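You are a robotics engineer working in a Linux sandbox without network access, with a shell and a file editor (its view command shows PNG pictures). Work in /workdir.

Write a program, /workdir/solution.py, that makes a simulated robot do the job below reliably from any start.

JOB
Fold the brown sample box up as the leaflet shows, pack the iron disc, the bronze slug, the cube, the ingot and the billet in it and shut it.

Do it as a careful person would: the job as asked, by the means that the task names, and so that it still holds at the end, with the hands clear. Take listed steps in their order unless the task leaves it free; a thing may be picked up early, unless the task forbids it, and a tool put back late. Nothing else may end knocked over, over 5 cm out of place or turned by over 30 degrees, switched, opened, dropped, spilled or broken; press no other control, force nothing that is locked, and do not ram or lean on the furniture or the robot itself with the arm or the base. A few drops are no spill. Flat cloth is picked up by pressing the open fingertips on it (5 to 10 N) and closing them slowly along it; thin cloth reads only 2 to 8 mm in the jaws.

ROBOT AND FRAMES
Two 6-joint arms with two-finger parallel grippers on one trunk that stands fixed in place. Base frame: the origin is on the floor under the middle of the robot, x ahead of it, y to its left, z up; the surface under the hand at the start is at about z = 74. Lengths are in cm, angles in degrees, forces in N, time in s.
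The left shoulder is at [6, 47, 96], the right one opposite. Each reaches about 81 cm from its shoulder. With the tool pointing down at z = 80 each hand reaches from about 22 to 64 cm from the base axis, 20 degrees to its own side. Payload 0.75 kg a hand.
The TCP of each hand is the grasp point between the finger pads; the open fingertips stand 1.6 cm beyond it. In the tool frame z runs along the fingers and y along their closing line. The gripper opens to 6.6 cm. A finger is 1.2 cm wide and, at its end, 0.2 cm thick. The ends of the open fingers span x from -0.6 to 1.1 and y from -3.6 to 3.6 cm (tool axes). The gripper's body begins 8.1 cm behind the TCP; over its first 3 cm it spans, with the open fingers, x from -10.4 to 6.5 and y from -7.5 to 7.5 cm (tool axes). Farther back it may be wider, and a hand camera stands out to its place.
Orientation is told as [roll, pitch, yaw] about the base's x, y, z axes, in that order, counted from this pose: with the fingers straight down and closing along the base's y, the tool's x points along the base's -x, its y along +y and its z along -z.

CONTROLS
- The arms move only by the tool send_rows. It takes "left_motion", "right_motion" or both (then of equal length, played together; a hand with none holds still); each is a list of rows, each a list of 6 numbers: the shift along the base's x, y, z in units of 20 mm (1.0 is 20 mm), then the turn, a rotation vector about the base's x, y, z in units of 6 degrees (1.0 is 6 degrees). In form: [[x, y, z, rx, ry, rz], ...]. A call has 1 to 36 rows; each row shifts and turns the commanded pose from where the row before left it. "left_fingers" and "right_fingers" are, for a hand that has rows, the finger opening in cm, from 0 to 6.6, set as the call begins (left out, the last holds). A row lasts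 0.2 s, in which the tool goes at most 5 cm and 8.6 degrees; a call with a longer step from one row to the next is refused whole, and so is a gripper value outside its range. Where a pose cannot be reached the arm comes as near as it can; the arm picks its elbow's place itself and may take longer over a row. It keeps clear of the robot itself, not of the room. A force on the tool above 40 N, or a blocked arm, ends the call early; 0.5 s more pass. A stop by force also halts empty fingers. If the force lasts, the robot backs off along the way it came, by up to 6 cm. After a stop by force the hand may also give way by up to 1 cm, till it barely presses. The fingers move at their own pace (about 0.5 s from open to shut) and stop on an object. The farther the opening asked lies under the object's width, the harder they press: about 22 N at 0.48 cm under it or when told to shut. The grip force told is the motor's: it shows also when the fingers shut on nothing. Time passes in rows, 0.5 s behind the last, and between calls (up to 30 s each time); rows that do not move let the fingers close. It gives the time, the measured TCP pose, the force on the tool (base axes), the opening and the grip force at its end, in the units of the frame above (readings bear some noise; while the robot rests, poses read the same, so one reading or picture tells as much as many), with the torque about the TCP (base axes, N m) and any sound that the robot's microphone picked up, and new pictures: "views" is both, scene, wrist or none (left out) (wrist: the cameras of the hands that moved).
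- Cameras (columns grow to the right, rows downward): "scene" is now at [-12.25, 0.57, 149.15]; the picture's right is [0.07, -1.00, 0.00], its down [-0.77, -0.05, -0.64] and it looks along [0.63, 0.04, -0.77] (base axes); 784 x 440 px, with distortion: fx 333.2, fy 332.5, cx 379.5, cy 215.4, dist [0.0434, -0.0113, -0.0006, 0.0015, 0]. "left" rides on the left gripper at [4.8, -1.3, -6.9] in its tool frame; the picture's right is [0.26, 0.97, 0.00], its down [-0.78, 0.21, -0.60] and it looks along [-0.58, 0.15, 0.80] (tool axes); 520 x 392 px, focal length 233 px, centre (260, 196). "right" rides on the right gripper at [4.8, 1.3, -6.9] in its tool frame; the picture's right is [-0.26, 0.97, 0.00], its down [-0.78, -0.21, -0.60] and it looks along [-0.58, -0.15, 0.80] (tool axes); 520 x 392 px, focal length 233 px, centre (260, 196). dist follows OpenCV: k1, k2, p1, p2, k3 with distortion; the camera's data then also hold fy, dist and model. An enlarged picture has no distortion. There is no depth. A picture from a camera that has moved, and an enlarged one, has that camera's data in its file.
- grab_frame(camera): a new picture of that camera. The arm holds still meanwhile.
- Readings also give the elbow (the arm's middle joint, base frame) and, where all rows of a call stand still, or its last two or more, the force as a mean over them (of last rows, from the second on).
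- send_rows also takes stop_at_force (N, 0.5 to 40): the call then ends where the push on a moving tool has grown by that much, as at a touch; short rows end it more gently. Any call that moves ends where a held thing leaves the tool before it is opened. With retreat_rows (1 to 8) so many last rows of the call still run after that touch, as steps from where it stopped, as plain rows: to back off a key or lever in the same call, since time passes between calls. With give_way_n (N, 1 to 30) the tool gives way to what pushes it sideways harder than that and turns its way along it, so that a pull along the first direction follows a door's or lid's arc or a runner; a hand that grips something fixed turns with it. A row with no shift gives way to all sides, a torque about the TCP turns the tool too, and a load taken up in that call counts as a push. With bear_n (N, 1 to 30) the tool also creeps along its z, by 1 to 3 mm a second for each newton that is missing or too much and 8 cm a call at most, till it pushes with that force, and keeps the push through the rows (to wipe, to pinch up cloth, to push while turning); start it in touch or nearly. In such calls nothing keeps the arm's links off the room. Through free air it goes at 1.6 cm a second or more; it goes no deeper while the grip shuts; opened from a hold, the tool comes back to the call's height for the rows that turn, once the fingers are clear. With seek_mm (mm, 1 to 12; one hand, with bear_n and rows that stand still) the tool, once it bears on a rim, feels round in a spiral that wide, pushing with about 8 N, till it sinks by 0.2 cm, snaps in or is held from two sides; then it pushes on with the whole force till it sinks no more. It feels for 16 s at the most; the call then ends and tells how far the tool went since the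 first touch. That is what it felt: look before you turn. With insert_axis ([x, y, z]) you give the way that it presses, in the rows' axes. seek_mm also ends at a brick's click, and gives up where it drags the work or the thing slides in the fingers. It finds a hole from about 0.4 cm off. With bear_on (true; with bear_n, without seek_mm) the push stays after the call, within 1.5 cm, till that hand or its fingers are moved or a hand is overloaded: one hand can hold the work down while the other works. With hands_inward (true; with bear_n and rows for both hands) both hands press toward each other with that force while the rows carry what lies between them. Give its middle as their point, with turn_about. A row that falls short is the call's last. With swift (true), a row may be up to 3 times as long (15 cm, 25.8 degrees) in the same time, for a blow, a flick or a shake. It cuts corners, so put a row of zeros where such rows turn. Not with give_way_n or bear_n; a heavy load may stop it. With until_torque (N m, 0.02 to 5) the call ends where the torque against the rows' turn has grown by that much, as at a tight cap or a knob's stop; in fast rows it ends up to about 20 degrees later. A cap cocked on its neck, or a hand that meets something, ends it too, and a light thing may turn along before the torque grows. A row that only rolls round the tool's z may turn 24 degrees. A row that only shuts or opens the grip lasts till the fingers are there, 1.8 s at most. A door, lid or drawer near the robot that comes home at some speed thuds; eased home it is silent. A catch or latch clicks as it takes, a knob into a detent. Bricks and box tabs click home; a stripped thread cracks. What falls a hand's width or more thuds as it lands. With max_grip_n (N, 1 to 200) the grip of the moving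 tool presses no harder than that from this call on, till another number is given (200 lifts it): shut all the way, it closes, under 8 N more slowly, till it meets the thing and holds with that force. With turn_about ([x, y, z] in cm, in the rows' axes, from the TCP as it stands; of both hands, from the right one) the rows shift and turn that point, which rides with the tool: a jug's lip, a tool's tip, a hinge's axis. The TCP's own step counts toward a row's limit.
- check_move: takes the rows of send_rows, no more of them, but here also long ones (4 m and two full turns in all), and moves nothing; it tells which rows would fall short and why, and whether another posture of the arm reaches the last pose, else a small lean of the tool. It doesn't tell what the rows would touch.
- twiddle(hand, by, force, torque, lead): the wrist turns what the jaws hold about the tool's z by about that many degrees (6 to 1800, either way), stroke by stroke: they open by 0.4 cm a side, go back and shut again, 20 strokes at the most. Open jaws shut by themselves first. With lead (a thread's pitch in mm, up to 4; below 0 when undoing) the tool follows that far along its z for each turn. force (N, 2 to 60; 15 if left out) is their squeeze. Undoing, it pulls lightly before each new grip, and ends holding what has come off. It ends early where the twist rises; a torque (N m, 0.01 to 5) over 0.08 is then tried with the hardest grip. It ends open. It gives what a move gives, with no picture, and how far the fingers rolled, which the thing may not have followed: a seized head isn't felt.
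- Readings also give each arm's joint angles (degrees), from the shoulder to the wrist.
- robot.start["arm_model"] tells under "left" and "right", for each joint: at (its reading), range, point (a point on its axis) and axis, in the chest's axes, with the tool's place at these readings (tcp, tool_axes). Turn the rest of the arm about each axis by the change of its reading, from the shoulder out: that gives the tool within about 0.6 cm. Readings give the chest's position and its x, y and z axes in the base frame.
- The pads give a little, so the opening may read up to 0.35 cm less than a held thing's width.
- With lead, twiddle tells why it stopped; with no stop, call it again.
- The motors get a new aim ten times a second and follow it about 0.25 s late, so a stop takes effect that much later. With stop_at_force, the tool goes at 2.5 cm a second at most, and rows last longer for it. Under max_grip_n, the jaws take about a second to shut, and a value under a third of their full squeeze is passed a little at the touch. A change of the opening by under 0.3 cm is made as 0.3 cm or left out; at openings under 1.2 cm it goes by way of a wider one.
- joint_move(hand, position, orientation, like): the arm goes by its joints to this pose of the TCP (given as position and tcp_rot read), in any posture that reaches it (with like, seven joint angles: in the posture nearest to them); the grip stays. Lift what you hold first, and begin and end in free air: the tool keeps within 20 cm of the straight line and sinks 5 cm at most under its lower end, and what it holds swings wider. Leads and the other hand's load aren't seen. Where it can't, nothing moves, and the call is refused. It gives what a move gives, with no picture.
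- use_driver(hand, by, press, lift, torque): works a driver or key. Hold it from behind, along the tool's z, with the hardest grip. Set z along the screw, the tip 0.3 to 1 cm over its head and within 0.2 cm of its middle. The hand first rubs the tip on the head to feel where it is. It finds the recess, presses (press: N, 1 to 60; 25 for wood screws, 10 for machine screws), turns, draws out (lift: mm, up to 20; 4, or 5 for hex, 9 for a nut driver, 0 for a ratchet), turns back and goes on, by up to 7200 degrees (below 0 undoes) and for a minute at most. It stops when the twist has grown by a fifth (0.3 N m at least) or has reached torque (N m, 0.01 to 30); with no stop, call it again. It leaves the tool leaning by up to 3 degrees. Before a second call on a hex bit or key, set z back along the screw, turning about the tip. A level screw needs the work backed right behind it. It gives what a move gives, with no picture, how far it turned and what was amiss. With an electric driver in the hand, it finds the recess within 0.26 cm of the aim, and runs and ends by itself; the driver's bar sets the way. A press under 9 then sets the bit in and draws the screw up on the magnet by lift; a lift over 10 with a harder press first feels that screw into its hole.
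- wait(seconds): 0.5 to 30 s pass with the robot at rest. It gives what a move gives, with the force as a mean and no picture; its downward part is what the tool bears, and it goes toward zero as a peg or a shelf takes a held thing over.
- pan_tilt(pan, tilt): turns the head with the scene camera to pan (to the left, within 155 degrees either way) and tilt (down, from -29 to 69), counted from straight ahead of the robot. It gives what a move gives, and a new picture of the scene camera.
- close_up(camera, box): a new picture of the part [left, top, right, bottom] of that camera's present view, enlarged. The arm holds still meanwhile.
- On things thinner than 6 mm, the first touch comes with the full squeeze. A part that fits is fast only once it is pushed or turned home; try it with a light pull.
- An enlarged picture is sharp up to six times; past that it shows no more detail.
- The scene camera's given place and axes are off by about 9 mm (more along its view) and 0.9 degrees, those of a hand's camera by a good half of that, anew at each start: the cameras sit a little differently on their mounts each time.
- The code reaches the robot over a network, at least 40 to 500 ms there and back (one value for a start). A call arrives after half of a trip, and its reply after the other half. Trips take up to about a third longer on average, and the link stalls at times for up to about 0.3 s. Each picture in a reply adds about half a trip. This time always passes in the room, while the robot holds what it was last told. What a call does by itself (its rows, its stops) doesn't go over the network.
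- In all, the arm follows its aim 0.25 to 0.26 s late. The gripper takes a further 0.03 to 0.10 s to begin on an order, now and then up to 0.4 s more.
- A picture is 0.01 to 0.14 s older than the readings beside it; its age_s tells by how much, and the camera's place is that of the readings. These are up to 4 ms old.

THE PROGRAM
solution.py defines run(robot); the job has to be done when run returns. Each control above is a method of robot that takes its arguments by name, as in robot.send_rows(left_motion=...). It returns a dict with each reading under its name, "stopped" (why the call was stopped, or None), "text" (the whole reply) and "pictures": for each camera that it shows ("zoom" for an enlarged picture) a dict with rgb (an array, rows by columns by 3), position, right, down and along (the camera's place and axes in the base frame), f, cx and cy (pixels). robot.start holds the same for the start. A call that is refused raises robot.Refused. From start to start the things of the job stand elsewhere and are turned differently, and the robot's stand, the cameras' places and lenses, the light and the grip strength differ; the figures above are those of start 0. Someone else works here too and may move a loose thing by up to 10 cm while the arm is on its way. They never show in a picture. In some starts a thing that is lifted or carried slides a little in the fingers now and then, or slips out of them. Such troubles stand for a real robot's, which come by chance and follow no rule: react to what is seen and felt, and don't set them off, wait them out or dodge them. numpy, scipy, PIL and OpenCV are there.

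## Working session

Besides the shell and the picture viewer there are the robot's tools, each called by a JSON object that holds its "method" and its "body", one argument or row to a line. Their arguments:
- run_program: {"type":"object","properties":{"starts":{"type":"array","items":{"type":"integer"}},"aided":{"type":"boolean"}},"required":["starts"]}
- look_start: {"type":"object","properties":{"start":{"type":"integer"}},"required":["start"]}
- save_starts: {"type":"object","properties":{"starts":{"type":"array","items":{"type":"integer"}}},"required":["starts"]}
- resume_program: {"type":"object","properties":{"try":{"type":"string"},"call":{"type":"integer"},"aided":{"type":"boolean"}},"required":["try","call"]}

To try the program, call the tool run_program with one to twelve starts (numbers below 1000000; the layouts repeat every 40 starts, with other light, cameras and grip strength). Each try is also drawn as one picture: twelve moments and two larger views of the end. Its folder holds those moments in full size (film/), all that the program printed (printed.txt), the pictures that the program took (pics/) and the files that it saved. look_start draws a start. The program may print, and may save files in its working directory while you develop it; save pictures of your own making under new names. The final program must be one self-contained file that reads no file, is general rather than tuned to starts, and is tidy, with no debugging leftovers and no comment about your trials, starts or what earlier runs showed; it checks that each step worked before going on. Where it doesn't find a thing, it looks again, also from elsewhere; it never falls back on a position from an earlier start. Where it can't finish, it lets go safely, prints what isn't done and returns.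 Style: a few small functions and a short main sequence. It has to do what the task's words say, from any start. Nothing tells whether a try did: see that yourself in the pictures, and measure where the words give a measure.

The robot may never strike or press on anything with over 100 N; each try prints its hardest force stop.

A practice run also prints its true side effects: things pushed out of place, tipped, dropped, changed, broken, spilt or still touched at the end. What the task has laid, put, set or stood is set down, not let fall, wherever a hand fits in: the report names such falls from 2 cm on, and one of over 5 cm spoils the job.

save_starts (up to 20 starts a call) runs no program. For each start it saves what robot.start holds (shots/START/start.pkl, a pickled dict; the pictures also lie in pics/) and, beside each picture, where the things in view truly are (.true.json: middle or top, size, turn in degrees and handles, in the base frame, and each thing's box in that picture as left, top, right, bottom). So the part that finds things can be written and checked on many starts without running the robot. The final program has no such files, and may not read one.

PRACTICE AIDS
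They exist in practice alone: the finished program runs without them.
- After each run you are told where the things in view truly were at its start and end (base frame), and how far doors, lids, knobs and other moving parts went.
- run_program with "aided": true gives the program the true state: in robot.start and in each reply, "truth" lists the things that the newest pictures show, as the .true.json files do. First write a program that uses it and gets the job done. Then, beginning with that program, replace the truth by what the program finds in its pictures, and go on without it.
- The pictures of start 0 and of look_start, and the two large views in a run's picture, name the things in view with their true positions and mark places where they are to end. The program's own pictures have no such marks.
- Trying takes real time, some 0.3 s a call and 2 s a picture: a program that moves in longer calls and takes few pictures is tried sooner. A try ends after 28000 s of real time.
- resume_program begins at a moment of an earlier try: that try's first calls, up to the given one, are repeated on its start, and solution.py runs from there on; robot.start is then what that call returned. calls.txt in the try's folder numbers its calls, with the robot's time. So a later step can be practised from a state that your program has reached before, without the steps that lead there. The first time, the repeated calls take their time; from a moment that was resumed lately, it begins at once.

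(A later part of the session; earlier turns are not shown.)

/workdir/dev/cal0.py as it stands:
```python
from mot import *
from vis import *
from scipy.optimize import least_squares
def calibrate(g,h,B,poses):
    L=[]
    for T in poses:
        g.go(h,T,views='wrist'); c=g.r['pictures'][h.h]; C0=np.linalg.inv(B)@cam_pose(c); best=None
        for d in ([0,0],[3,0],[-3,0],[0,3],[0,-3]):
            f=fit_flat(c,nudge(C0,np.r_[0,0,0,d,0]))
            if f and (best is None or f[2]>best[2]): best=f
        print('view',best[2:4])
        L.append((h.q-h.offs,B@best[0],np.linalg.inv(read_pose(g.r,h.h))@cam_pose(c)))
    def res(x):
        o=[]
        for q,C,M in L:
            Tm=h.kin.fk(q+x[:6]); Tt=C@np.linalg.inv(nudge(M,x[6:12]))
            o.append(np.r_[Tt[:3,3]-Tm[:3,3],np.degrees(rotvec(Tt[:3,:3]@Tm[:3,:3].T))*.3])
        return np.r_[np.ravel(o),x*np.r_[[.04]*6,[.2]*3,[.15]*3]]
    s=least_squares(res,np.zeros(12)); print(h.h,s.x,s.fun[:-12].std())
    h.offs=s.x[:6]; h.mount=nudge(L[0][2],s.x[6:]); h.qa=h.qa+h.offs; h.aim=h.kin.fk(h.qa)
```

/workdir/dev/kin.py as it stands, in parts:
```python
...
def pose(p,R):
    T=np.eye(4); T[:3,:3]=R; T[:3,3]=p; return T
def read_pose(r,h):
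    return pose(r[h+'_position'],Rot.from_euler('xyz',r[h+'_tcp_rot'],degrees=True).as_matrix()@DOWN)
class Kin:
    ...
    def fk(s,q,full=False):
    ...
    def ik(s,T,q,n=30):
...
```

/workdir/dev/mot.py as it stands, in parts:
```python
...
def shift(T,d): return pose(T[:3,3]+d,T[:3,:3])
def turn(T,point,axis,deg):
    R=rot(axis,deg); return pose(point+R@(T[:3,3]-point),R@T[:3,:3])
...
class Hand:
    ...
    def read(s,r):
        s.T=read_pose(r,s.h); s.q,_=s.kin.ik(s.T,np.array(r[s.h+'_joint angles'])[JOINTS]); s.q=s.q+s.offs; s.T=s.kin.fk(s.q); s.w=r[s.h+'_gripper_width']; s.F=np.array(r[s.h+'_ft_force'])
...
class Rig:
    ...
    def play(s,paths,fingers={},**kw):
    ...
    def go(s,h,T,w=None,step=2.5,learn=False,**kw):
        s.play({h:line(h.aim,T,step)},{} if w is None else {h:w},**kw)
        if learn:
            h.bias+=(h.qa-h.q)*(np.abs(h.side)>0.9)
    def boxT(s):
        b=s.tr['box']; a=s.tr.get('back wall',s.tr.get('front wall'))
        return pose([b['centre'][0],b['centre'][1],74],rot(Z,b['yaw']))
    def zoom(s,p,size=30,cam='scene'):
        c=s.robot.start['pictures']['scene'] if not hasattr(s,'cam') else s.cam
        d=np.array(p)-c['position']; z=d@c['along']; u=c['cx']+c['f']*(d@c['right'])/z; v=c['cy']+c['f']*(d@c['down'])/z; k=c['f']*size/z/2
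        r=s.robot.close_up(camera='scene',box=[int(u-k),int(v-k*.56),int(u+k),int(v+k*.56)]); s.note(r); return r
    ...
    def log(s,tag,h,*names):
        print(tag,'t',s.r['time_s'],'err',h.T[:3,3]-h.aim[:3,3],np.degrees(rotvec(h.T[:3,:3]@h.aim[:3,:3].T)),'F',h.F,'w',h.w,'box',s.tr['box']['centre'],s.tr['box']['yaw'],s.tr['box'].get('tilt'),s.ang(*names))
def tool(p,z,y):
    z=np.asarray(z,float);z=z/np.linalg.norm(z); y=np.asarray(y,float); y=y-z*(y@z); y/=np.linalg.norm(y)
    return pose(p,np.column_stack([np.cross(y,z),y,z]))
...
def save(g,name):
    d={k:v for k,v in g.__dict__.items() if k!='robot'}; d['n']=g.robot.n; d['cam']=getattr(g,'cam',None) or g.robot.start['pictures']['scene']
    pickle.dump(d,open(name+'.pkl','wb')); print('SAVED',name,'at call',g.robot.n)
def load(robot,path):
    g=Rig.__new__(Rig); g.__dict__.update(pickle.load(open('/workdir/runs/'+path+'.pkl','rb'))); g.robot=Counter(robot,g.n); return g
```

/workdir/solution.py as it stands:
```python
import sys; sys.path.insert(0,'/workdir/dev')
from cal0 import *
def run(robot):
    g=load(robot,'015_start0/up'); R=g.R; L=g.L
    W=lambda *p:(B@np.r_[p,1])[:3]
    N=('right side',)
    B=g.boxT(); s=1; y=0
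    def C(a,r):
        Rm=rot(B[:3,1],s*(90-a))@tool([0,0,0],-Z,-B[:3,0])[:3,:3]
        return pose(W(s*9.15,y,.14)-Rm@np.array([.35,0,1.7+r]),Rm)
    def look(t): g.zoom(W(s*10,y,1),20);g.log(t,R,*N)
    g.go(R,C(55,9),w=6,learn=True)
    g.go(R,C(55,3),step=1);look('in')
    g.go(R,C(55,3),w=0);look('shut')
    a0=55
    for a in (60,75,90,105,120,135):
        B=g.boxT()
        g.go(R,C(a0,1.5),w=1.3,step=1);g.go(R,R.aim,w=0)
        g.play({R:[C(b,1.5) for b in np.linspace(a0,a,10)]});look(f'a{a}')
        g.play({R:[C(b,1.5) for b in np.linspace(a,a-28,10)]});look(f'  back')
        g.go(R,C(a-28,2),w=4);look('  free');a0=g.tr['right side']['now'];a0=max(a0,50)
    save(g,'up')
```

{"method": "resume_program", "body": {
  "try": "015_start0",
  "call": 33,
  "aided": true
}}

```text
start 0: the program crashed; ended at 82 s after 1 calls; force stops 0; side effects: none; picture: runs/016_start0/film.png
truly, at the start (base frame, cm): brown sample box middle [40.3, -19.9, 74.1], turned -179.0 degrees; iron disc middle [47.8, 10.4, 75.9], turned -101.0 degrees; brown sample box inside top [40.3, -20.1, 74.3], turned -179.0 degrees; bronze slug middle [43.4, 18.3, 75.9], turned -94.0 degrees; cube middle [39.4, 10.2, 76.0], turned -87.0 degrees; ingot middle [35.0, 18.1, 75.9], turned -80.0 degrees; billet middle [31.0, 10.0, 75.9], turned -73.0 degrees; round robin board middle [39.2, 14.2, 74.5], turned -89.0 degrees; brown sample box inner wall middle [40.1, -4.4, 74.1], turned to 0.0 degrees (shut 90.0, open 0.0); brown sample box right side middle [28.9, -20.1, 74.1], turned to 0.0 degrees (shut 90.0, open 0.0); brown sample box right front ear middle [28.7, -9.4, 74.1], turned to -0.0 degrees (shut 90.0, open 0.0); brown sample box wall top middle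 [40.1, -6.9, 74.1], turned to -0.0 degrees (shut 90.0, open 0.0); brown sample box front wall middle [40.1, -9.5, 74.1], turned to -0.0 degrees (shut 90.0, open 0.0); brown sample box right back ear middle [29.0, -30.5, 74.1], turned to 0.0 degrees (shut 90.0, open 0.0); brown sample box back wall middle [40.4, -30.4, 74.1], turned to -0.0 degrees (shut 90.0, open 0.0); brown sample box left side middle [51.7, -19.8, 74.1], turned to 0.0 degrees (shut 90.0, open 0.0)
truly, at the end (base frame, cm): brown sample box middle [42.3, -19.2, 74.2], turned -176.0 degrees; iron disc middle [47.8, 10.4, 75.9], turned -101.0 degrees; brown sample box inside top [42.4, -19.4, 74.3], turned -176.0 degrees; bronze slug middle [43.4, 18.3, 75.9], turned -94.0 degrees; cube middle [39.4, 10.2, 76.0], turned -87.0 degrees; ingot middle [35.0, 18.1, 75.9], turned -80.0 degrees; billet middle [31.0, 10.0, 75.9], turned -73.0 degrees; brown sample box right back ear middle [31.9, -30.4, 74.9], turned to 1.1 degrees (shut 90.0, open 0.0); brown sample box right side middle [31.1, -20.1, 74.9], turned to 18.2 degrees (shut 90.0, open 0.0); brown sample box right lid wing middle [33.5, -40.5, 74.2], turned to 0.1 degrees (shut 90.0, open 0.0); brown sample box inner wall middle [41.2, -3.7, 74.2], turned to -0.0 degrees (shut 90.0, open 0.0); brown sample box wall top middle [41.4, -6.2, 74.2], turned to -0.0 degrees (shut 90.0, open 0.0); brown sample box front wall middle [41.6, -8.8, 74.2], turned to 0.5 degrees (shut 90.0, open 0.0); brown sample box back wall middle [43.1, -29.6, 74.2], turned to -0.5 degrees (shut 90.0, open 0.0); brown sample box right front ear middle [30.3, -9.4, 74.8], turned to -0.1 degrees (shut 90.0, open 0.0); brown sample box lid middle [43.9, -39.5, 74.2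], turned to 0.4 degrees (shut 90.0, open 0.0)
truly, parts that move: brown sample box inner wall turns from 90 (shut) to 0 (open) degrees: 0 at the start, 0 to 0 on the way, -0 at the end; brown sample box right side turns from 90 (shut) to 0 (open) degrees: 0 at the start, 0 to 42.8 on the way, 18.2 at the end; brown sample box right front ear turns from 90 (shut) to 0 (open) degrees: -0 at the start, -0.1 to -0 on the way, -0.1 at the end; brown sample box wall top turns from 90 (shut) to 0 (open) degrees: -0 at the start, -0 to -0 on the way, -0 at the end; brown sample box front wall turns from 90 (shut) to 0 (open) degrees: -0 at the start, -0 to 0.5 on the way, 0.5 at the end; brown sample box right back ear turns from 90 (shut) to 0 (open) degrees: 0 at the start, -1.6 to 1.1 on the way, 1.1 at the end; brown sample box back wall turns from 90 (shut) to 0 (open) degrees: -0 at the start, -1.5 to -0 on the way, -0.5 at the end; brown sample box left side turns from 90 (shut) to 0 (open) degrees: 0 at the start, 0 to 0 on the way, 0 at the end
unreachable right [ 27.61 -23.83  83.17] 1.9 [ 58.82   4.68 138.18 -40.97  29.73 175.  ]
unreachable right [ 27.34 -22.22  83.04] 7.7 [ 64.22   7.01 137.96 -54.25  31.42 175.  ]
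unreachable right [ 27.07 -20.62  82.9 ] 12.6 [ 69.27  10.04 137.16 -65.02  34.99 175.  ]
Traceback (most recent call last):
  File "solution.py", line 12, in run
    g.go(R,C(55,9),w=6,learn=True)
    ~~~~^^^^^^^^^^^^^^^^^^^^^^^^^^
  File "/workdir/dev/mot.py", line 42, in go
    s.play({h:line(h.aim,T,step)},{} if w is None else {h:w},**kw)
    ~~~~~~^^^^^^^^^^^^^^^^^^^^^^^^^^^^^^^^^^^^^^^^^^^^^^^^^^^^^^^^
  File "/workdir/dev/mot.py", line 37, in play
    s.r=s.robot.send_rows(**a,**kw); s.note(s.r)
        ~~~~~~~~~~~~~~~~~^^^^^^^^^^
  File "/workdir/dev/mot.py", line 65, in call
    r=f(**a); s.n+=1; return r
Refused: row 5 steps farther than a row can; nothing moved
```

```bash
cd /workdir && python - <<'E'
import re
s=open('dev/mot.py').read()
s=s.replace("    def boxT(s):","""    def jgo(s,h,T,w=None,q=None,learn=False,**kw):
        if q is None:
            c=[h.kin.ik(T,np.r_[h.qa[:3],0,60,r],60) for r in (-120,0,120)]
            q=min(c,key=lambda a:a[1]*100+np.abs(a[0]-h.qa).max()/100)[0]
        n=int(np.abs(q-h.qa).max()/4)+1
        s.play({h:[h.kin.fk(h.qa+(q-h.qa)*(i+1)/n) for i in range(n)]},{} if w is None else {h:w},**kw)
        if learn: h.bias+=(h.qa-h.q)*(np.abs(h.side)>0.9)
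    def boxT(s):""")
open('dev/mot.py','w').write(s)
s=open('solution.py').read()
s=s.replace("-Z,-B[:3,0]","-Z,B[:3,0]").replace("g.go(R,C(55,9),w=6,learn=True)","g.jgo(R,shift(C(70,9),3*Z),w=6);g.go(R,C(55,7),learn=True);print(R.q,R.kin.lim.T)")
open('solution.py','w').write(s)
E
```

```text
(no output)
```

{"method": "resume_program", "body": {
  "try": "015_start0",
  "call": 33,
  "aided": true
}}

```text
start 0: the program crashed; ended at 134 s after 41 calls; force stops 0; side effects: none; picture: runs/017_start0/film.png
truly, at the start (base frame, cm): brown sample box middle [40.3, -19.9, 74.1], turned -179.0 degrees; iron disc middle [47.8, 10.4, 75.9], turned -101.0 degrees; brown sample box inside top [40.3, -20.1, 74.3], turned -179.0 degrees; bronze slug middle [43.4, 18.3, 75.9], turned -94.0 degrees; cube middle [39.4, 10.2, 76.0], turned -87.0 degrees; ingot middle [35.0, 18.1, 75.9], turned -80.0 degrees; billet middle [31.0, 10.0, 75.9], turned -73.0 degrees; round robin board middle [39.2, 14.2, 74.5], turned -89.0 degrees; brown sample box inner wall middle [40.1, -4.4, 74.1], turned to 0.0 degrees (shut 90.0, open 0.0); brown sample box right side middle [28.9, -20.1, 74.1], turned to 0.0 degrees (shut 90.0, open 0.0); brown sample box right front ear middle [28.7, -9.4, 74.1], turned to -0.0 degrees (shut 90.0, open 0.0); brown sample box wall top middle [40.1, -6.9, 74.1], turned to -0.0 degrees (shut 90.0, open 0.0); brown sample box front wall middle [40.1, -9.5, 74.1], turned to -0.0 degrees (shut 90.0, open 0.0); brown sample box right back ear middle [29.0, -30.5, 74.1], turned to 0.0 degrees (shut 90.0, open 0.0); brown sample box back wall middle [40.4, -30.4, 74.1], turned to -0.0 degrees (shut 90.0, open 0.0); brown sample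 box left side middle [51.7, -19.8, 74.1], turned to 0.0 degrees (shut 90.0, open 0.0)
truly, at the end (base frame, cm): brown sample box middle [42.3, -19.2, 74.2], turned -176.0 degrees; iron disc middle [47.8, 10.4, 75.9], turned -101.0 degrees; brown sample box inside top [42.4, -19.4, 74.3], turned -176.0 degrees; bronze slug middle [43.4, 18.3, 75.9], turned -94.0 degrees; cube middle [39.4, 10.2, 76.0], turned -87.0 degrees; ingot middle [35.0, 18.1, 75.9], turned -80.0 degrees; billet middle [31.0, 10.0, 75.9], turned -73.0 degrees; brown sample box right side middle [31.1, -20.1, 74.9], turned to 18.2 degrees (shut 90.0, open 0.0); brown sample box right back ear middle [31.9, -30.4, 74.9], turned to 1.1 degrees (shut 90.0, open 0.0); brown sample box right front ear middle [30.3, -9.4, 74.8], turned to -0.1 degrees (shut 90.0, open 0.0); brown sample box inner wall middle [41.2, -3.7, 74.2], turned to -0.0 degrees (shut 90.0, open 0.0); brown sample box wall top middle [41.4, -6.2, 74.2], turned to -0.0 degrees (shut 90.0, open 0.0); brown sample box front wall middle [41.6, -8.8, 74.2], turned to 0.5 degrees (shut 90.0, open 0.0); brown sample box back wall middle [43.1, -29.6, 74.2], turned to -0.5 degrees (shut 90.0, open 0.0); brown sample box right lid wing middle [33.5, -40.5, 74.2], turned to 0.1 degrees (shut 90.0, open 0.0); brown sample box left front ear middle [52.9, -7.7, 74.2], turned to 1.0 degrees (shut 90.0, open 0.0)
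truly, parts that move: brown sample box inner wall turns from 90 (shut) to 0 (open) degrees: 0 at the start, 0 to 0 on the way, -0 at the end; brown sample box right side turns from 90 (shut) to 0 (open) degrees: 0 at the start, 0 to 18.2 on the way, 18.2 at the end; brown sample box right front ear turns from 90 (shut) to 0 (open) degrees: -0 at the start, -0.1 to -0 on the way, -0.1 at the end; brown sample box wall top turns from 90 (shut) to 0 (open) degrees: -0 at the start, -0 to -0 on the way, -0 at the end; brown sample box front wall turns from 90 (shut) to 0 (open) degrees: -0 at the start, -0 to 0.5 on the way, 0.5 at the end; brown sample box right back ear turns from 90 (shut) to 0 (open) degrees: 0 at the start, 0 to 1.1 on the way, 1.1 at the end; brown sample box back wall turns from 90 (shut) to 0 (open) degrees: -0 at the start, -0.5 to -0 on the way, -0.5 at the end; brown sample box left side turns from 90 (shut) to 0 (open) degrees: 0 at the start, 0 to 0 on the way, 0 at the end
 2.55] F [ 0.2  0.  -3.5] w 0.0 box [42.3, -19.2, 74.2] -176.0 0 {'right side': 18.2}
  back t 99.7 err [-2.16 -0.84  5.53] [-4.98 27.48  2.11] F [1.3 1.5 2.3] w 0.0 box [42.3, -19.2, 74.2] -176.0 0 {'right side': 18.2}
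  free t 101.3 err [-2.23 -1.06  5.61] [-5.59 27.8   1.9 ] F [ 2.6  4.3 -2.9] w 3.99 box [42.3, -19.2, 74.2] -176.0 0 {'right side': 18.2}
a75 t 106.9 err [-1.14 -3.79  5.4 ] [-12.74  24.83   1.47] F [-3.3 -3.9  1.1] w 0.0 box [42.3, -19.2, 74.2] -176.0 0 {'right side': 18.2}
  back t 109.9 err [-2.24 -2.46  4.46] [-10.02  27.58   1.04] F [ 3.   4.3 -1.3] w 0.0 box [42.3, -19.2, 74.2] -176.0 0 {'right side': 18.2}
  free t 111.5 err [-2.04 -1.95  5.65] [-8.28 26.65  1.27] F [ 1.4  0.8 -4.4] w 3.99 box [42.3, -19.2, 74.2] -176.0 0 {'right side': 18.2}
a90 t 116.7 err [-0.88 -4.72  5.02] [-14.92  24.88   1.71] F [-4.6 -4.6 -0.2] w 0.0 box [42.3, -19.2, 74.2] -176.0 0 {'right side': 18.2}
  back t 119.6 err [-1.8  -3.37  4.35] [-12.55  26.91   0.76] F [ 3.4  4.2 -2.1] w 0.0 box [42.3, -19.2, 74.2] -176.0 0 {'right side': 18.2}
  free t 120.7 err [-1.56 -2.91  5.43] [-11.1   25.64   0.98] F [ 2.2  0.6 -3. ] w 3.99 box [42.3, -19.2, 74.2] -176.0 0 {'right side': 18.2}
a105 t 126.0 err [-0.82 -5.57  4.79] [-16.34  25.06   2.97] F [-4.2 -3.4  1.1] w 0.0 box [42.3, -19.2, 74.2] -176.0 0 {'right side': 18.2}
  back t 128.9 err [-1.17 -3.71  5.39] [-12.78  25.85   1.91] F [ 4.   3.7 -1.3] w 0.0 box [42.3, -19.2, 74.2] -176.0 0 {'right side': 18.2}
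  free t 130.0 err [-1.13 -3.74  5.3 ] [-12.8   25.29   1.78] F [ 3.4  3.1 -2.5] w 3.99 box [42.3, -19.2, 74.2] -176.0 0 {'right side': 18.2}
Traceback (most recent call last):
  File "solution.py", line 19, in run
    g.play({R:[C(b,1.5) for b in np.linspace(a0,a,10)]});look(f'a{a}')
    ~~~~~~^^^^^^^^^^^^^^^^^^^^^^^^^^^^^^^^^^^^^^^^^^^^^^
  File "/workdir/dev/mot.py", line 37, in play
    s.r=s.robot.send_rows(**a,**kw); s.note(s.r)
        ~~~~~~~~~~~~~~~~~^^^^^^^^^^
  File "/workdir/dev/mot.py", line 72, in call
    r=f(**a); s.n+=1; return r
Refused: row 5 steps farther than a row can; nothing moved
```

```bash
cd /workdir && head -8 runs/017_start0/printed.txt | cut -c1-250; cat runs/017_start0/calls.txt | sed -n 33,40p; python - <<'E'
import pickle,numpy as np
s=pickle.load(open('shots/0/start.pkl','rb'))
m=s['arm_model']['right']
for k in m: print(k,np.round(np.array(m[k]),2).tolist())
E
```

```text
[ 65.36  13.34 133.91 -61.32  31.83  22.  ] [[-175. -104.    2. -175. -105. -175.]
 [ 175.   70.  178.  175.  126.  175.]]
in t 92.0 err [-1.89 -0.28  3.52] [-1.57  2.95  2.25] F [0.1 1.4 1.5] w 6.04 box [42.3, -19.2, 74.2] -176.0 0 {'right side': 18.2}
shut t 93.3 err [-1.93 -0.34  3.41] [-1.77  2.91  2.44] F [0.6 1.5 1.6] w 0.0 box [42.3, -19.2, 74.2] -176.0 0 {'right side': 18.2}
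a60 t 98.2 err [-2.93 -0.83  4.63] [-3.02  3.02  2.55] F [ 0.2  0.  -3.5] w 0.0 box [42.3, -19.2, 74.2] -176.0 0 {'right side': 18.2}
  back t 99.7 err [-2.16 -0.84  5.53] [-4.98 27.48  2.11] F [1.3 1.5 2.3] w 0.0 box [42.3, -19.2, 74.2] -176.0 0 {'right side': 18.2}
  free t 101.3 err [-2.23 -1.06  5.61] [-5.59 27.8   1.9 ] F [ 2.6  4.3 -2.9] w 3.99 box [42.3, -19.2, 74.2] -176.0 0 {'right side': 18.2}
a75 t 106.9 err [-1.14 -3.79  5.4 ] [-12.74  24.83   1.47] F [-3.3 -3.9  1.1] w 0.0 box [42.3, -19.2, 74.2] -176.0 0 {'right side': 18.2}
33 81.8 s close_up
34 89.8 s send_rows
35 91.1 s send_rows
36 92.0 s send_rows
37 92.1 s close_up
38 93.3 s send_rows
39 93.5 s close_up
40 94.4 s send_rows
at [50.4, 8.59, 0.0, 77.55, 0.01, 94.48, 50.26]
range [[-175.0, 175.0], [-104.0, 70.0], [0.0, 0.0], [2.0, 178.0], [-175.0, 175.0], [-105.0, 126.0], [-175.0, 175.0]]
point [[6.0, -47.0, -4.81], [6.0, -47.0, 0.0], [6.0, -47.0, 0.0], [12.61, -39.01, 28.77], [25.33, -23.64, 30.12], [31.69, -15.95, 30.8], [31.62, -16.03, 20.32]]
axis [[0.0, 0.0, 1.0], [-0.77, 0.64, 0.0], [0.0, 0.0, 0.0], [-0.77, 0.64, 0.0], [0.64, 0.77, 0.07], [-0.77, 0.64, 0.0], [-0.01, -0.01, -1.0]]Traceback (most recent call last):
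    return bound(*args, **kwds)
numpy._core._exceptions._UFuncOutputCastingError: Cannot cast ufunc 'multiply' output from dtype('float64') to dtype('bool') with casting rule 'same_kind'

During handling of the above exception, another exception occurred:

Traceback (most recent call last):
  File "<stdin>", line 4, in <module>
numpy._core._exceptions._UFuncOutputCastingError: Cannot cast ufunc 'multiply' output from dtype('float64') to dtype('bool') with casting rule 'same_kind'
```

```bash
cd /workdir && cat > solution.py <<'E'
import sys; sys.path.insert(0,'/workdir/dev')
from cal0 import *
def run(robot):
    g=load(robot,'015_start0/up'); R=g.R; L=g.L
    W=lambda *p:(B@np.r_[p,1])[:3]
    N=('right side',)
    B=g.boxT(); s=1; y=0
    def C(a,r):
        Rm=rot(B[:3,1],s*(90-a))@tool([0,0,0],-Z,B[:3,0])[:3,:3]
        return pose(W(s*9.15,y,.14)-Rm@np.array([.35,0,1.7+r]),Rm)
    def look(t): g.zoom(W(s*10,y,1),20);g.log(t,R,*N)
    T=tool(W(0,4,6),-Z,B[:3,0])
    g.jgo(R,T,w=6.6);T=shift(T,-4.8*Z);g.go(R,T,step=1)
    T=turn(shift(T,[8,-8,0]),W(0,4,0)+[8,-8,0],Z,-4);g.go(R,T,step=1);g.go(R,shift(T,9*Z));look('drag');B=g.boxT()
    g.go(R,shift(C(70,9),3*Z),w=6);g.go(R,C(60,7),learn=True);print(R.q)
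    g.go(R,C(60,2.8),step=1);look('in')
    g.go(R,C(60,2.8),w=0);look('shut')
    a0=60
    for a in (60,75,90,105,120,135):
        B=g.boxT()
        g.go(R,C(a0,1.5),w=1.3,step=1);g.go(R,R.aim,w=0)
        g.play({R:[C(b,1.5) for b in np.linspace(a0,a,10)]});look(f'a{a}')
        a0=max(60,a-28)
        g.play({R:[C(b,1.5) for b in np.linspace(a,a0,10)]})
        g.go(R,C(a0,2),w=6);look('  free')
    save(g,'up')
E
```

```text
(no output)
```

{"method": "resume_program", "body": {
  "try": "015_start0",
  "call": 33,
  "aided": true
}}

```text
start 0: the program ran to its end; ended at 163 s after 54 calls; force stops 0; side effects: none; picture: runs/018_start0/film.png
truly, at the start (base frame, cm): brown sample box middle [40.3, -19.9, 74.1], turned -179.0 degrees; iron disc middle [47.8, 10.4, 75.9], turned -101.0 degrees; brown sample box inside top [40.3, -20.1, 74.3], turned -179.0 degrees; bronze slug middle [43.4, 18.3, 75.9], turned -94.0 degrees; cube middle [39.4, 10.2, 76.0], turned -87.0 degrees; ingot middle [35.0, 18.1, 75.9], turned -80.0 degrees; billet middle [31.0, 10.0, 75.9], turned -73.0 degrees; round robin board middle [39.2, 14.2, 74.5], turned -89.0 degrees; brown sample box inner wall middle [40.1, -4.4, 74.1], turned to 0.0 degrees (shut 90.0, open 0.0); brown sample box right side middle [28.9, -20.1, 74.1], turned to 0.0 degrees (shut 90.0, open 0.0); brown sample box right front ear middle [28.7, -9.4, 74.1], turned to -0.0 degrees (shut 90.0, open 0.0); brown sample box wall top middle [40.1, -6.9, 74.1], turned to -0.0 degrees (shut 90.0, open 0.0); brown sample box front wall middle [40.1, -9.5, 74.1], turned to -0.0 degrees (shut 90.0, open 0.0); brown sample box right back ear middle [29.0, -30.5, 74.1], turned to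 0.0 degrees (shut 90.0, open 0.0); brown sample box back wall middle [40.4, -30.4, 74.1], turned to -0.0 degrees (shut 90.0, open 0.0); brown sample box left side middle [51.7, -19.8, 74.1], turned to 0.0 degrees (shut 90.0, open 0.0)
truly, at the end (base frame, cm): brown sample box middle [47.1, -24.1, 74.2], turned -175.0 degrees; iron disc middle [47.8, 10.4, 75.9], turned -101.0 degrees; brown sample box inside top [47.1, -24.3, 74.3], turned -175.0 degrees; bronze slug middle [43.4, 18.3, 75.9], turned -94.0 degrees; cube middle [39.4, 10.2, 76.0], turned -87.0 degrees; ingot middle [35.0, 18.1, 75.9], turned -80.0 degrees; billet middle [31.0, 10.0, 75.9], turned -73.0 degrees; brown sample box right side middle [35.7, -25.1, 74.6], turned to 11.5 degrees (shut 90.0, open 0.0); brown sample box right back ear middle [36.7, -35.4, 74.7], turned to 1.3 degrees (shut 90.0, open 0.0); brown sample box back wall middle [48.0, -34.5, 74.2], turned to 0.0 degrees (shut 90.0, open 0.0); brown sample box right front ear middle [34.8, -14.5, 74.6], turned to 0.4 degrees (shut 90.0, open 0.0); brown sample box front wall middle [46.2, -13.7, 74.2], turned to 0.5 degrees (shut 90.0, open 0.0); brown sample box inner wall middle [45.7, -8.6, 74.2], turned to -0.0 degrees (shut 90.0, open 0.0); brown sample box wall top middle [45.9, -11.2, 74.2], turned to -0.0 degrees (shut 90.0, open 0.0); brown sample box right lid wing middle [38.5, -45.6, 74.2], turned to 0.8 degrees (shut 90.0, open 0.0); brown sample box lid middle [48.9, -44.4, 74.2], turned to -0.0 degrees (shut 90.0, open 0.0)
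truly, parts that move: brown sample box inner wall turns from 90 (shut) to 0 (open) degrees: 0 at the start, 0 to 0 on the way, -0 at the end; brown sample box right side turns from 90 (shut) to 0 (open) degrees: 0 at the start, 0 to 18.2 on the way, 11.5 at the end; brown sample box right front ear turns from 90 (shut) to 0 (open) degrees: -0 at the start, -0.1 to 0.4 on the way, 0.4 at the end; brown sample box wall top turns from 90 (shut) to 0 (open) degrees: -0 at the start, -0 to -0 on the way, -0 at the end; brown sample box front wall turns from 90 (shut) to 0 (open) degrees: -0 at the start, -0 to 0.9 on the way, 0.5 at the end; brown sample box right back ear turns from 90 (shut) to 0 (open) degrees: 0 at the start, 0 to 1.3 on the way, 1.3 at the end; brown sample box back wall turns from 90 (shut) to 0 (open) degrees: -0 at the start, -0.5 to 0.4 on the way, 0 at the end; brown sample box left side turns from 90 (shut) to 0 (open) degrees: 0 at the start, 0 to 0.1 on the way, 0.1 at the end
drag t 98.9 err [ 0.43 -0.72 -0.93] [0.43 1.73 3.09] F [-1.8 -0.8 -2.9] w 6.61 box [49.9, -25.7, 74.2] -179.0 0 {'right side': 17.9}
[ 44.26  13.3  131.61 -54.04  22.59  -0.96]
in t 104.0 err [-0.37  0.27 -0.2 ] [0.41 0.04 0.74] F [-2.6 -1.6  3. ] w 6.0 box [49.9, -25.7, 74.2] -179.0 0 {'right side': 17.9}
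shut t 105.6 err [-0.21  0.38 -0.21] [ 0.72 -0.08  1.03] F [-2.1 -2.   3.3] w 0.0 box [52.1, -26.5, 74.2] 176.0 0 {'right side': 17.9}
a60 t 111.0 err [-0.14  0.15 -0.25] [ 0.19 -0.23  0.58] F [-3.3 -2.4  1.4] w 0.0 box [52.3, -26.5, 74.2] 176.0 0 {'right side': 15.7}
  free t 114.8 err [0.07 0.25 0.13] [ 0.38 -0.92  1.18] F [ 3.3  1.6 -0.6] w 5.97 box [50.4, -25.7, 74.4] 179.0 1 {'right side': 4.2}
a75 t 120.5 err [-0.28 -0.75 -0.46] [-2.15 -0.04 -0.42] F [-3.8 -3.6  0.9] w 0.0 box [50.4, -25.7, 74.2] 179.0 0 {'right side': 12.0}
  free t 124.5 err [-0.08  0.31  0.16] [ 0.5  -0.41  0.95] F [4.7 1.7 0.6] w 5.97 box [48.6, -24.6, 74.5] -176.0 2 {'right side': 5.2}
a90 t 129.6 err [-0.25 -1.47 -0.52] [-4.88 -0.02 -1.36] F [-4.4 -2.5  0.5] w 0.0 box [48.5, -24.5, 74.2] -176.0 0 {'right side': 11.9}
  free t 133.9 err [-0.19  0.29  0.12] [ 0.12 -0.19  1.17] F [ 3.2  4.8 -0.9] w 6.0 box [46.7, -24.2, 74.2] -175.0 0 {'right side': 6.2}
a105 t 138.8 err [-0.17 -2.03 -0.74] [-7.03 -0.55 -1.71] F [-4.4 -3.9  1.7] w 0.0 box [46.7, -24.2, 74.2] -175.0 0 {'right side': 11.8}
  free t 143.1 err [-0.24 -0.72 -0.37] [-2.57  0.21 -0.34] F [ 3.8  1.8 -3.7] w 6.0 box [46.2, -24.2, 74.2] -174.0 0 {'right side': 11.5}
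a120 t 148.5 err [-0.22 -2.28 -0.82] [-9.39 -0.73 -1.31] F [-4.3 -3.   1.3] w 0.0 box [46.2, -24.2, 74.2] -174.0 0 {'right side': 11.5}
  free t 152.8 err [-0.17 -1.56 -0.59] [-5.24  0.06 -1.49] F [ 1.9 -0.1 -3.7] w 5.97 box [46.2, -24.2, 74.2] -174.0 0 {'right side': 11.5}
a135 t 158.4 err [-0.22 -2.33 -0.8 ] [-11.35  -0.72  -0.7 ] F [-6.5 -3.3  5. ] w 0.0 box [46.2, -24.1, 74.1] -174.0 0 {'right side': 11.5}
  free t 162.2 err [-0.14 -2.   -0.71] [-7.69 -0.45 -1.58] F [-0.5 -1.6 -2.4] w 5.97 box [47.1, -24.1, 74.2] -175.0 0 {'right side': 11.5}
SAVED up at call 87
```

```bash
cd /workdir && head -9 runs/018_start0/printed.txt | cut -c1-250
```

```text
drag t 98.9 err [ 0.43 -0.72 -0.93] [0.43 1.73 3.09] F [-1.8 -0.8 -2.9] w 6.61 box [49.9, -25.7, 74.2] -179.0 0 {'right side': 17.9}
[ 44.26  13.3  131.61 -54.04  22.59  -0.96]
in t 104.0 err [-0.37  0.27 -0.2 ] [0.41 0.04 0.74] F [-2.6 -1.6  3. ] w 6.0 box [49.9, -25.7, 74.2] -179.0 0 {'right side': 17.9}
shut t 105.6 err [-0.21  0.38 -0.21] [ 0.72 -0.08  1.03] F [-2.1 -2.   3.3] w 0.0 box [52.1, -26.5, 74.2] 176.0 0 {'right side': 17.9}
a60 t 111.0 err [-0.14  0.15 -0.25] [ 0.19 -0.23  0.58] F [-3.3 -2.4  1.4] w 0.0 box [52.3, -26.5, 74.2] 176.0 0 {'right side': 15.7}
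  free t 114.8 err [0.07 0.25 0.13] [ 0.38 -0.92  1.18] F [ 3.3  1.6 -0.6] w 5.97 box [50.4, -25.7, 74.4] 179.0 1 {'right side': 4.2}
a75 t 120.5 err [-0.28 -0.75 -0.46] [-2.15 -0.04 -0.42] F [-3.8 -3.6  0.9] w 0.0 box [50.4, -25.7, 74.2] 179.0 0 {'right side': 12.0}
  free t 124.5 err [-0.08  0.31  0.16] [ 0.5  -0.41  0.95] F [4.7 1.7 0.6] w 5.97 box [48.6, -24.6, 74.5] -176.0 2 {'right side': 5.2}
a90 t 129.6 err [-0.25 -1.47 -0.52] [-4.88 -0.02 -1.36] F [-4.4 -2.5  0.5] w 0.0 box [48.5, -24.5, 74.2] -176.0 0 {'right side': 11.9}
```

```bash
cd /workdir
cat > solution.py <<'E'
import sys; sys.path.insert(0,'/workdir/dev')
from cal0 import *
def run(robot):
    rng=np.random.default_rng(1); D=[]
    for h,sg in (('right',-1),('left',1)):
        k=Kin(robot.start,h); q=k.q0.copy()
        for i in range(5):
            T=tool([rng.uniform(33,50),sg*rng.uniform(12,35),rng.uniform(86,92)],[rng.uniform(-.4,.3),rng.uniform(-.5,.5),-1],rot(Z,rng.uniform(-80,80))@Y)
            q,e=k.ik(T,np.r_[q[:3],0,60,0],60)
            if e>.1: continue
            r=robot.joint_move(hand=h,position=T[:3,3].tolist(),orientation=Rot.from_matrix(T[:3,:3]@DOWN).as_euler('xyz',degrees=True).tolist(),like=np.insert(q,2,0).tolist())
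            if i==0: print(r['text'][:900])
            def rec(tag):
                qr,_=k.ik(read_pose(r,h),q); D.append((h,tag,q.copy(),qr,r['time_s'],np.array(r[h+'_ft_force'])))
            rec('jm')
            for j,s in enumerate((1,-1,1,-1)):
                q2=q+s*np.array([3,3,-3 if j<2 else 3,4,4,4.]); rows=[row(k.fk(q+(q2-q)*a/3),k.fk(q+(q2-q)*(a+1)/3)) for a in range(3)]
                r=robot.send_rows(**{h+'_motion':rows}); q=q2; rec('s%d'%j)
        T=tool([32,sg*30,102],-Z,Y); r=robot.joint_move(hand=h,position=T[:3,3].tolist(),orientation=[0,0,0])
    pickle.dump(D,open('D.pkl','wb'))
E
```

```text
(no output)
```

{"method": "run_program", "body": {
  "starts": [0,4],
  "aided": true
}}

```text
start 0: the program ran to its end; ended at 71 s after 52 calls; force stops 0; side effects: none; picture: runs/019_start0/film.png
truly, at the start (base frame, cm): brown sample box middle [40.3, -19.9, 74.1], turned -179.0 degrees; iron disc middle [47.8, 10.4, 75.9], turned -101.0 degrees; brown sample box inside top [40.3, -20.1, 74.3], turned -179.0 degrees; bronze slug middle [43.4, 18.3, 75.9], turned -94.0 degrees; cube middle [39.4, 10.2, 76.0], turned -87.0 degrees; ingot middle [35.0, 18.1, 75.9], turned -80.0 degrees; billet middle [31.0, 10.0, 75.9], turned -73.0 degrees; round robin board middle [39.2, 14.2, 74.5], turned -89.0 degrees; brown sample box inner wall middle [40.1, -4.4, 74.1], turned to 0.0 degrees (shut 90.0, open 0.0); brown sample box right side middle [28.9, -20.1, 74.1], turned to 0.0 degrees (shut 90.0, open 0.0); brown sample box right front ear middle [28.7, -9.4, 74.1], turned to -0.0 degrees (shut 90.0, open 0.0); brown sample box wall top middle [40.1, -6.9, 74.1], turned to -0.0 degrees (shut 90.0, open 0.0);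 brown sample box front wall middle [40.1, -9.5, 74.1], turned to -0.0 degrees (shut 90.0, open 0.0); brown sample box right back ear middle [29.0, -30.5, 74.1], turned to 0.0 degrees (shut 90.0, open 0.0); brown sample box back wall middle [40.4, -30.4, 74.1], turned to -0.0 degrees (shut 90.0, open 0.0); brown sample box left side middle [51.7, -19.8, 74.1], turned to 0.0 degrees (shut 90.0, open 0.0)
truly, at the end (base frame, cm): brown sample box middle [40.3, -19.9, 74.1], turned -179.0 degrees; iron disc middle [47.8, 10.4, 75.9], turned -101.0 degrees; brown sample box inside top [40.3, -20.1, 74.3], turned -179.0 degrees; bronze slug middle [43.4, 18.3, 75.9], turned -94.0 degrees; cube middle [39.4, 10.2, 76.0], turned -87.0 degrees; ingot middle [35.0, 18.1, 75.9], turned -80.0 degrees; billet middle [31.0, 10.0, 75.9], turned -73.0 degrees; brown sample box right back ear middle [29.0, -30.5, 74.1], turned to 0.0 degrees (shut 90.0, open 0.0); brown sample box back wall middle [40.4, -30.4, 74.1], turned to -0.0 degrees (shut 90.0, open 0.0); brown sample box right side middle [28.9, -20.1, 74.1], turned to 0.0 degrees (shut 90.0, open 0.0); brown sample box right lid wing middle [30.1, -40.7, 74.1], turned to 0.0 degrees (shut 90.0, open 0.0); brown sample box lid middle [40.6, -40.3, 74.1], turned to 0.0 degrees (shut 90.0, open 0.0); round robin board middle [39.2, 14.2, 74.5], turned -89.0 degrees; brown sample box left back ear middle [51.8, -30.2, 74.1], turned to 0.0 degrees (shut 90.0, open 0.0); brown sample box right front ear middle [28.7, -9.4, 74.1], turned to -0.0 degrees (shut 90.0, open 0.0); brown sample box lid flap middle [40.7, -49.7, 74.1], turned to 0.0 degrees (shut 90.0, open 0.0)
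truly, parts that move: brown sample box inner wall turns from 90 (shut) to 0 (open) degrees: 0 at the start, 0 to 0 on the way, 0 at the end; brown sample box right side turns from 90 (shut) to 0 (open) degrees: 0 at the start, 0 to 0 on the way, 0 at the end; brown sample box right front ear turns from 90 (shut) to 0 (open) degrees: -0 at the start, -0 to -0 on the way, -0 at the end; brown sample box wall top turns from 90 (shut) to 0 (open) degrees: -0 at the start, -0 to -0 on the way, -0 at the end; brown sample box front wall turns from 90 (shut) to 0 (open) degrees: -0 at the start, -0 to -0 on the way, -0 at the end; brown sample box right back ear turns from 90 (shut) to 0 (open) degrees: 0 at the start, 0 to 0 on the way, 0 at the end; brown sample box back wall turns from 90 (shut) to 0 (open) degrees: -0 at the start, -0 to -0 on the way, -0 at the end; brown sample box left side turns from 90 (shut) to 0 (open) degrees: 0 at the start, 0 to 0 on the way, 0 at the end
time_s: 1.8
left_position: [32.53, 13.96, 100.26]
left_tcp_rot: [0.4, 0.4, -0.1]
left_ft_force: [-1.6, 1.5, -1.2]
left_torque: [-0.04, -0.06, 0.04]
left_gripper_width: 6.61
left_finger_force: 0.1
left_joint angles: [51.2, 13.5, 0.0, 83.3, 0.1, 83.8, 51.1]
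left_elbow: [14.01, 37.0, 123.81]
right_position: [41.64, -33.73, 86.88]
right_tcp_rot: [-6.9, -16.2, -12.1]
right_ft_force: [1.2, 0.2, 2.4]
right_torque: [-0.05, 0.1, -0.08]
right_gripper_width: 6.61
right_finger_force: 0.1
right_joint angles: [28.6, 10.7, 0.0, 117.3, -22.1, 46.4, 56.2]
right_elbow: [16.0, -41.5, 124.39]
chest position: [0.0, 0.0, 96.01]
chest axes: [[1.0, 0.0, 0.0], [0.0, 1.0, 0.0], [0.0, 0.0, 1.0]]
head pan, tilt: [3.8, 50.5]
time_s: 37.7
left_position: [41.27, 14.91, 89.18]
left_tcp_rot: [-3.8, -9.4, 66.2]
left_ft_force: [-3.2, 3.7, -0.3]
left_torque: [0.1, 0.09, 0.03]
left_gripper_width: 6.61
left_finger_force: 0.1
left_joint angles: [46.5, 28.6, 0.0, 82.3, -10.8, 69.6, 116.1]
left_elbow: [19.5, 32.8, 119.5]
right_position: [32.2, -30.07, 101.09]
right_tcp_rot: [-1.3, 1.7, 0.2]
right_ft_force: [3.9, 2.1, 1.3]
right_torque: [-0.09, 0.13, -0.01]
right_gripper_width: 6.61
right_finger_force: 0.1
right_joint angles: [33.0, -6.7, 0.0, 107.1, -0.2, 81.7, 32.7]
right_elbow: [8.0, -45.69, 126.51]
chest position: [0.0, 0.0, 96.01]
chest axes: [[1.0, 0.0, 0.0], [0.0, 1.0, 0.0], [0.0, 0.0, 1.0]]
head pan, tilt: [3.8, 50.5]

start 4: the program ran to its end; ended at 68 s after 52 calls; force stops 0; side effects: none; picture: runs/019_start4/film.png
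truly, at the start (base frame, cm): brown sample box middle [45.2, -17.6, 74.1], turned 174.0 degrees; iron disc middle [44.6, 26.7, 75.9], turned 35.0 degrees; brown sample box inside top [45.1, -17.7, 74.3], turned 174.0 degrees; bronze slug middle [42.1, 18.0, 75.9], turned 42.0 degrees; cube middle [50.7, 21.0, 76.0], turned 49.0 degrees; ingot middle [48.2, 12.3, 75.9], turned 56.0 degrees; billet middle [56.8, 15.2, 75.9], turned 63.0 degrees; brown sample box right side middle [33.8, -16.4, 74.1], turned to 0.0 degrees (shut 90.0, open 0.0); brown sample box right front ear middle [34.9, -5.8, 74.1], turned to -0.0 degrees (shut 90.0, open 0.0); brown sample box front wall middle [46.2, -7.2, 74.1], turned to -0.0 degrees (shut 90.0, open 0.0); brown sample box wall top middle [46.5, -4.6, 74.1], turned to -0.0 degrees (shut 90.0, open 0.0); brown sample box right back ear middle [32.8, -26.7, 74.1], turned to 0.0 degrees (shut 90.0, open 0.0); brown sample box inner wall middle [46.8, -2.1, 74.1], turned to 0.0 degrees (shut 90.0, open 0.0); brown sample box back wall middle [44.1, -27.9, 74.1], turned to -0.0 degrees (shut 90.0, open 0.0); round robin board middle [48.0, 18.0, 74.5], turned 47.0 degrees; brown sample box left side middle [56.5, -18.7, 74.1], turned to 0.0 degrees (shut 90.0, open 0.0)
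truly, at the end (base frame, cm): brown sample box middle [45.2, -17.6, 74.1], turned 174.0 degrees; iron disc middle [44.6, 26.7, 75.9], turned 35.0 degrees; brown sample box inside top [45.1, -17.7, 74.3], turned 174.0 degrees; bronze slug middle [42.1, 18.0, 75.9], turned 42.0 degrees; cube middle [50.7, 21.0, 76.0], turned 49.0 degrees; ingot middle [48.2, 12.3, 75.9], turned 56.0 degrees; billet middle [56.8, 15.2, 75.9], turned 63.0 degrees; brown sample box right back ear middle [32.8, -26.7, 74.1], turned to 0.0 degrees (shut 90.0, open 0.0); brown sample box right lid wing middle [32.7, -37.0, 74.1], turned to 0.0 degrees (shut 90.0, open 0.0); brown sample box back wall middle [44.1, -27.9, 74.1], turned to -0.0 degrees (shut 90.0, open 0.0); brown sample box right side middle [33.8, -16.4, 74.1], turned to 0.0 degrees (shut 90.0, open 0.0); brown sample box lid middle [43.1, -37.8, 74.1], turned to 0.0 degrees (shut 90.0, open 0.0); round robin board middle [48.0, 18.0, 74.5], turned 47.0 degrees; brown sample box lid flap middle [42.1, -47.2, 74.1], turned to 0.0 degrees (shut 90.0, open 0.0); brown sample box left lid wing middle [53.4, -39.2, 74.1], turned to 0.0 degrees (shut 90.0, open 0.0); brown sample box left back ear middle [55.4, -29.0, 74.1], turned to 0.0 degrees (shut 90.0, open 0.0)
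truly, parts that move: brown sample box right side turns from 90 (shut) to 0 (open) degrees: 0 at the start, 0 to 0 on the way, 0 at the end; brown sample box right front ear turns from 90 (shut) to 0 (open) degrees: -0 at the start, -0 to -0 on the way, -0 at the end; brown sample box front wall turns from 90 (shut) to 0 (open) degrees: -0 at the start, -0 to -0 on the way, -0 at the end; brown sample box wall top turns from 90 (shut) to 0 (open) degrees: -0 at the start, -0 to -0 on the way, -0 at the end; brown sample box right back ear turns from 90 (shut) to 0 (open) degrees: 0 at the start, 0 to 0 on the way, 0 at the end; brown sample box inner wall turns from 90 (shut) to 0 (open) degrees: 0 at the start, 0 to 0 on the way, 0 at the end; brown sample box back wall turns from 90 (shut) to 0 (open) degrees: -0 at the start, -0 to -0 on the way, -0 at the end; brown sample box left side turns from 90 (shut) to 0 (open) degrees: 0 at the start, 0 to 0 on the way, 0 at the end
time_s: 1.6
left_position: [39.13, 26.74, 106.65]
left_tcp_rot: [0.3, 0.5, 0.0]
left_ft_force: [1.7, -1.3, 1.4]
left_torque: [0.08, 0.11, -0.01]
left_gripper_width: 6.61
left_finger_force: 0.0
left_joint angles: [31.5, 6.0, 0.0, 81.3, 0.0, 93.3, 31.4]
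left_elbow: [13.69, 42.29, 125.2]
right_position: [41.46, -33.84, 85.67]
right_tcp_rot: [-8.3, -14.7, -12.0]
right_ft_force: [3.9, 2.9, -1.3]
right_torque: [-0.03, 0.12, -0.05]
right_gripper_width: 6.61
right_finger_force: 0.1
right_joint angles: [28.6, 12.7, 0.0, 117.0, -22.0, 46.7, 56.3]
right_elbow: [16.9, -41.09, 124.0]
chest position: [-0.0, -0.0, 96.01]
chest axes: [[1.0, 0.0, 0.0], [0.0, 1.0, 0.0], [0.0, 0.0, 1.0]]
head pan, tilt: [15.4, 55.4]
time_s: 36.0
left_position: [41.61, 14.87, 89.44]
left_tcp_rot: [-4.3, -9.2, 66.8]
left_ft_force: [-1.3, 0.8, 1.1]
left_torque: [0.1, 0.15, 0.04]
left_gripper_width: 6.61
left_finger_force: 0.0
left_joint angles: [46.2, 28.5, 0.0, 81.7, -10.8, 69.7, 116.4]
left_elbow: [19.48, 32.9, 119.5]
right_position: [32.12, -30.06, 101.19]
right_tcp_rot: [-1.3, 1.2, 0.2]
right_ft_force: [4.7, 2.3, 1.0]
right_torque: [-0.11, 0.12, 0.01]
right_gripper_width: 6.61
right_finger_force: 0.0
right_joint angles: [33.2, -7.0, 0.0, 107.4, -0.4, 81.4, 33.0]
right_elbow: [7.91, -45.8, 126.5]
chest position: [-0.0, -0.0, 96.01]
chest axes: [[1.0, 0.0, 0.0], [0.0, 1.0, 0.0], [0.0, 0.0, 1.0]]
head pan, tilt: [15.4, 55.4]
```

```bash
cd /workdir && python - <<'E'
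import pickle,numpy as np
np.set_printoptions(precision=2,suppress=True,linewidth=170)
for s in (0,4):
    D=pickle.load(open(f'runs/019_start{s}/D.pkl','rb'))
    for i in range(0,len(D),5):
        e=np.array([d[3]-d[2] for d in D[i:i+5]])
        up=(e[1]+e[3])/2;dn=(e[2]+e[4])/2
        band=(dn-up)/2;band[2]=((e[1,2]+e[4,2])-(e[2,2]+e[3,2]))/4
        print(s,D[i][0][0],D[i][2].round(0),'mid',e[1:].mean(0),'band',band,'t',D[i][4])
E
```

```text
0 r [ 29.  11. 118. -23.  46.  57.] mid [-0.    0.92  0.43  0.06 -0.16  0.03] band [0.12 0.99 0.51 0.3  0.25 0.1 ] t 1.8
0 r [24. 39. 67. 21. 88. 17.] mid [-0.04  1.45  0.41 -0.19 -0.12  0.02] band [0.2  1.28 0.58 0.1  0.36 0.24] t 8.8
0 r [ 35.  20. 101. -14.  75.  56.] mid [-0.02  1.18  0.32  0.04 -0.12 -0.08] band [0.13 1.17 0.57 0.29 0.47 0.12] t 15.4
0 r [ 40.  23.  89.   7.  78. -38.] mid [-0.06  1.36  0.29 -0.03  0.02 -0.  ] band [0.15 1.17 0.49 0.24 0.28 0.18] t 22.5
0 r [ 28.  41.  63. -11.  95. -46.] mid [-0.02  1.57  0.34 -0.01 -0.03  0.09] band [0.16 1.24 0.43 0.23 0.22 0.3 ] t 29.1
0 l [ 46.  28.  81. -11.  70. 116.] mid [ 0.03  1.36  0.47  0.16 -0.2   0.13] band [0.18 1.34 0.39 0.22 0.46 0.19] t 37.7
0 l [37. 21. 97.  5. 82. 90.] mid [ 0.02  1.17  0.28 -0.14 -0.07  0.02] band [0.19 1.04 0.49 0.16 0.27 0.27] t 44.0
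0 l [38. 28. 79.  1. 75. 78.] mid [-0.05  1.43  0.26 -0.06  0.04 -0.14] band [0.12 1.32 0.59 0.27 0.39 0.21] t 50.2
0 l [ 21.  -4. 129.  19.  42.  58.] mid [-0.09  0.78  0.39 -0.13  0.05 -0.07] band [ 0.1   0.9   0.53  0.33  0.3  -0.03] t 57.2
0 l [ 56.  29.  80. -20.  83.  59.] mid [0.   1.46 0.27 0.02 0.01 0.06] band [0.12 1.14 0.47 0.26 0.25 0.25] t 64.1
4 r [ 29.  11. 118. -23.  46.  57.] mid [-0.09  1.04  0.31  0.11 -0.03 -0.1 ] band [0.36 0.91 0.43 0.07 0.39 0.39] t 1.6
4 r [24. 39. 67. 21. 88. 17.] mid [ 0.07  1.39  0.41 -0.16 -0.06  0.14] band [0.17 1.28 0.97 0.27 0.32 0.23] t 8.2
4 r [ 35.  20. 101. -14.  75.  56.] mid [ 0.08  1.17  0.46  0.04 -0.13  0.04] band [0.16 1.19 0.4  0.17 0.32 0.22] t 14.5
4 r [ 40.  23.  88.   7.  78. -38.] mid [ 0.04  1.18  0.4  -0.24 -0.11  0.12] band [0.22 1.01 0.54 0.27 0.2  0.14] t 21.3
4 r [ 28.  41.  63. -11.  95. -46.] mid [0.03 1.33 0.43 0.01 0.   0.03] band [0.18 1.39 0.3  0.27 0.43 0.35] t 27.4
4 l [ 46.  28.  81. -11.  70. 116.] mid [-0.19  0.96  0.92  0.1  -0.18 -0.22] band [0.2  1.28 0.44 0.24 0.36 0.28] t 36.0
4 l [37. 21. 97.  5. 82. 90.] mid [-0.03  1.13  0.42 -0.07 -0.19 -0.05] band [0.2  1.03 0.7  0.21 0.43 0.09] t 42.0
4 l [38. 28. 79.  1. 75. 78.] mid [ 0.01  1.4   0.41 -0.12 -0.11  0.14] band [0.21 1.31 0.47 0.17 0.38 0.23] t 48.0
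4 l [ 21.  -4. 129.  19.  42.  58.] mid [ 0.01  0.79  0.33 -0.17  0.02  0.02] band [0.2  0.93 0.37 0.22 0.24 0.01] t 54.8
4 l [ 56.  29.  80. -20.  83.  59.] mid [ 0.01  1.34  0.38  0.18 -0.07 -0.05] band [0.21 1.28 0.61 0.2  0.5  0.16] t 61.3
```

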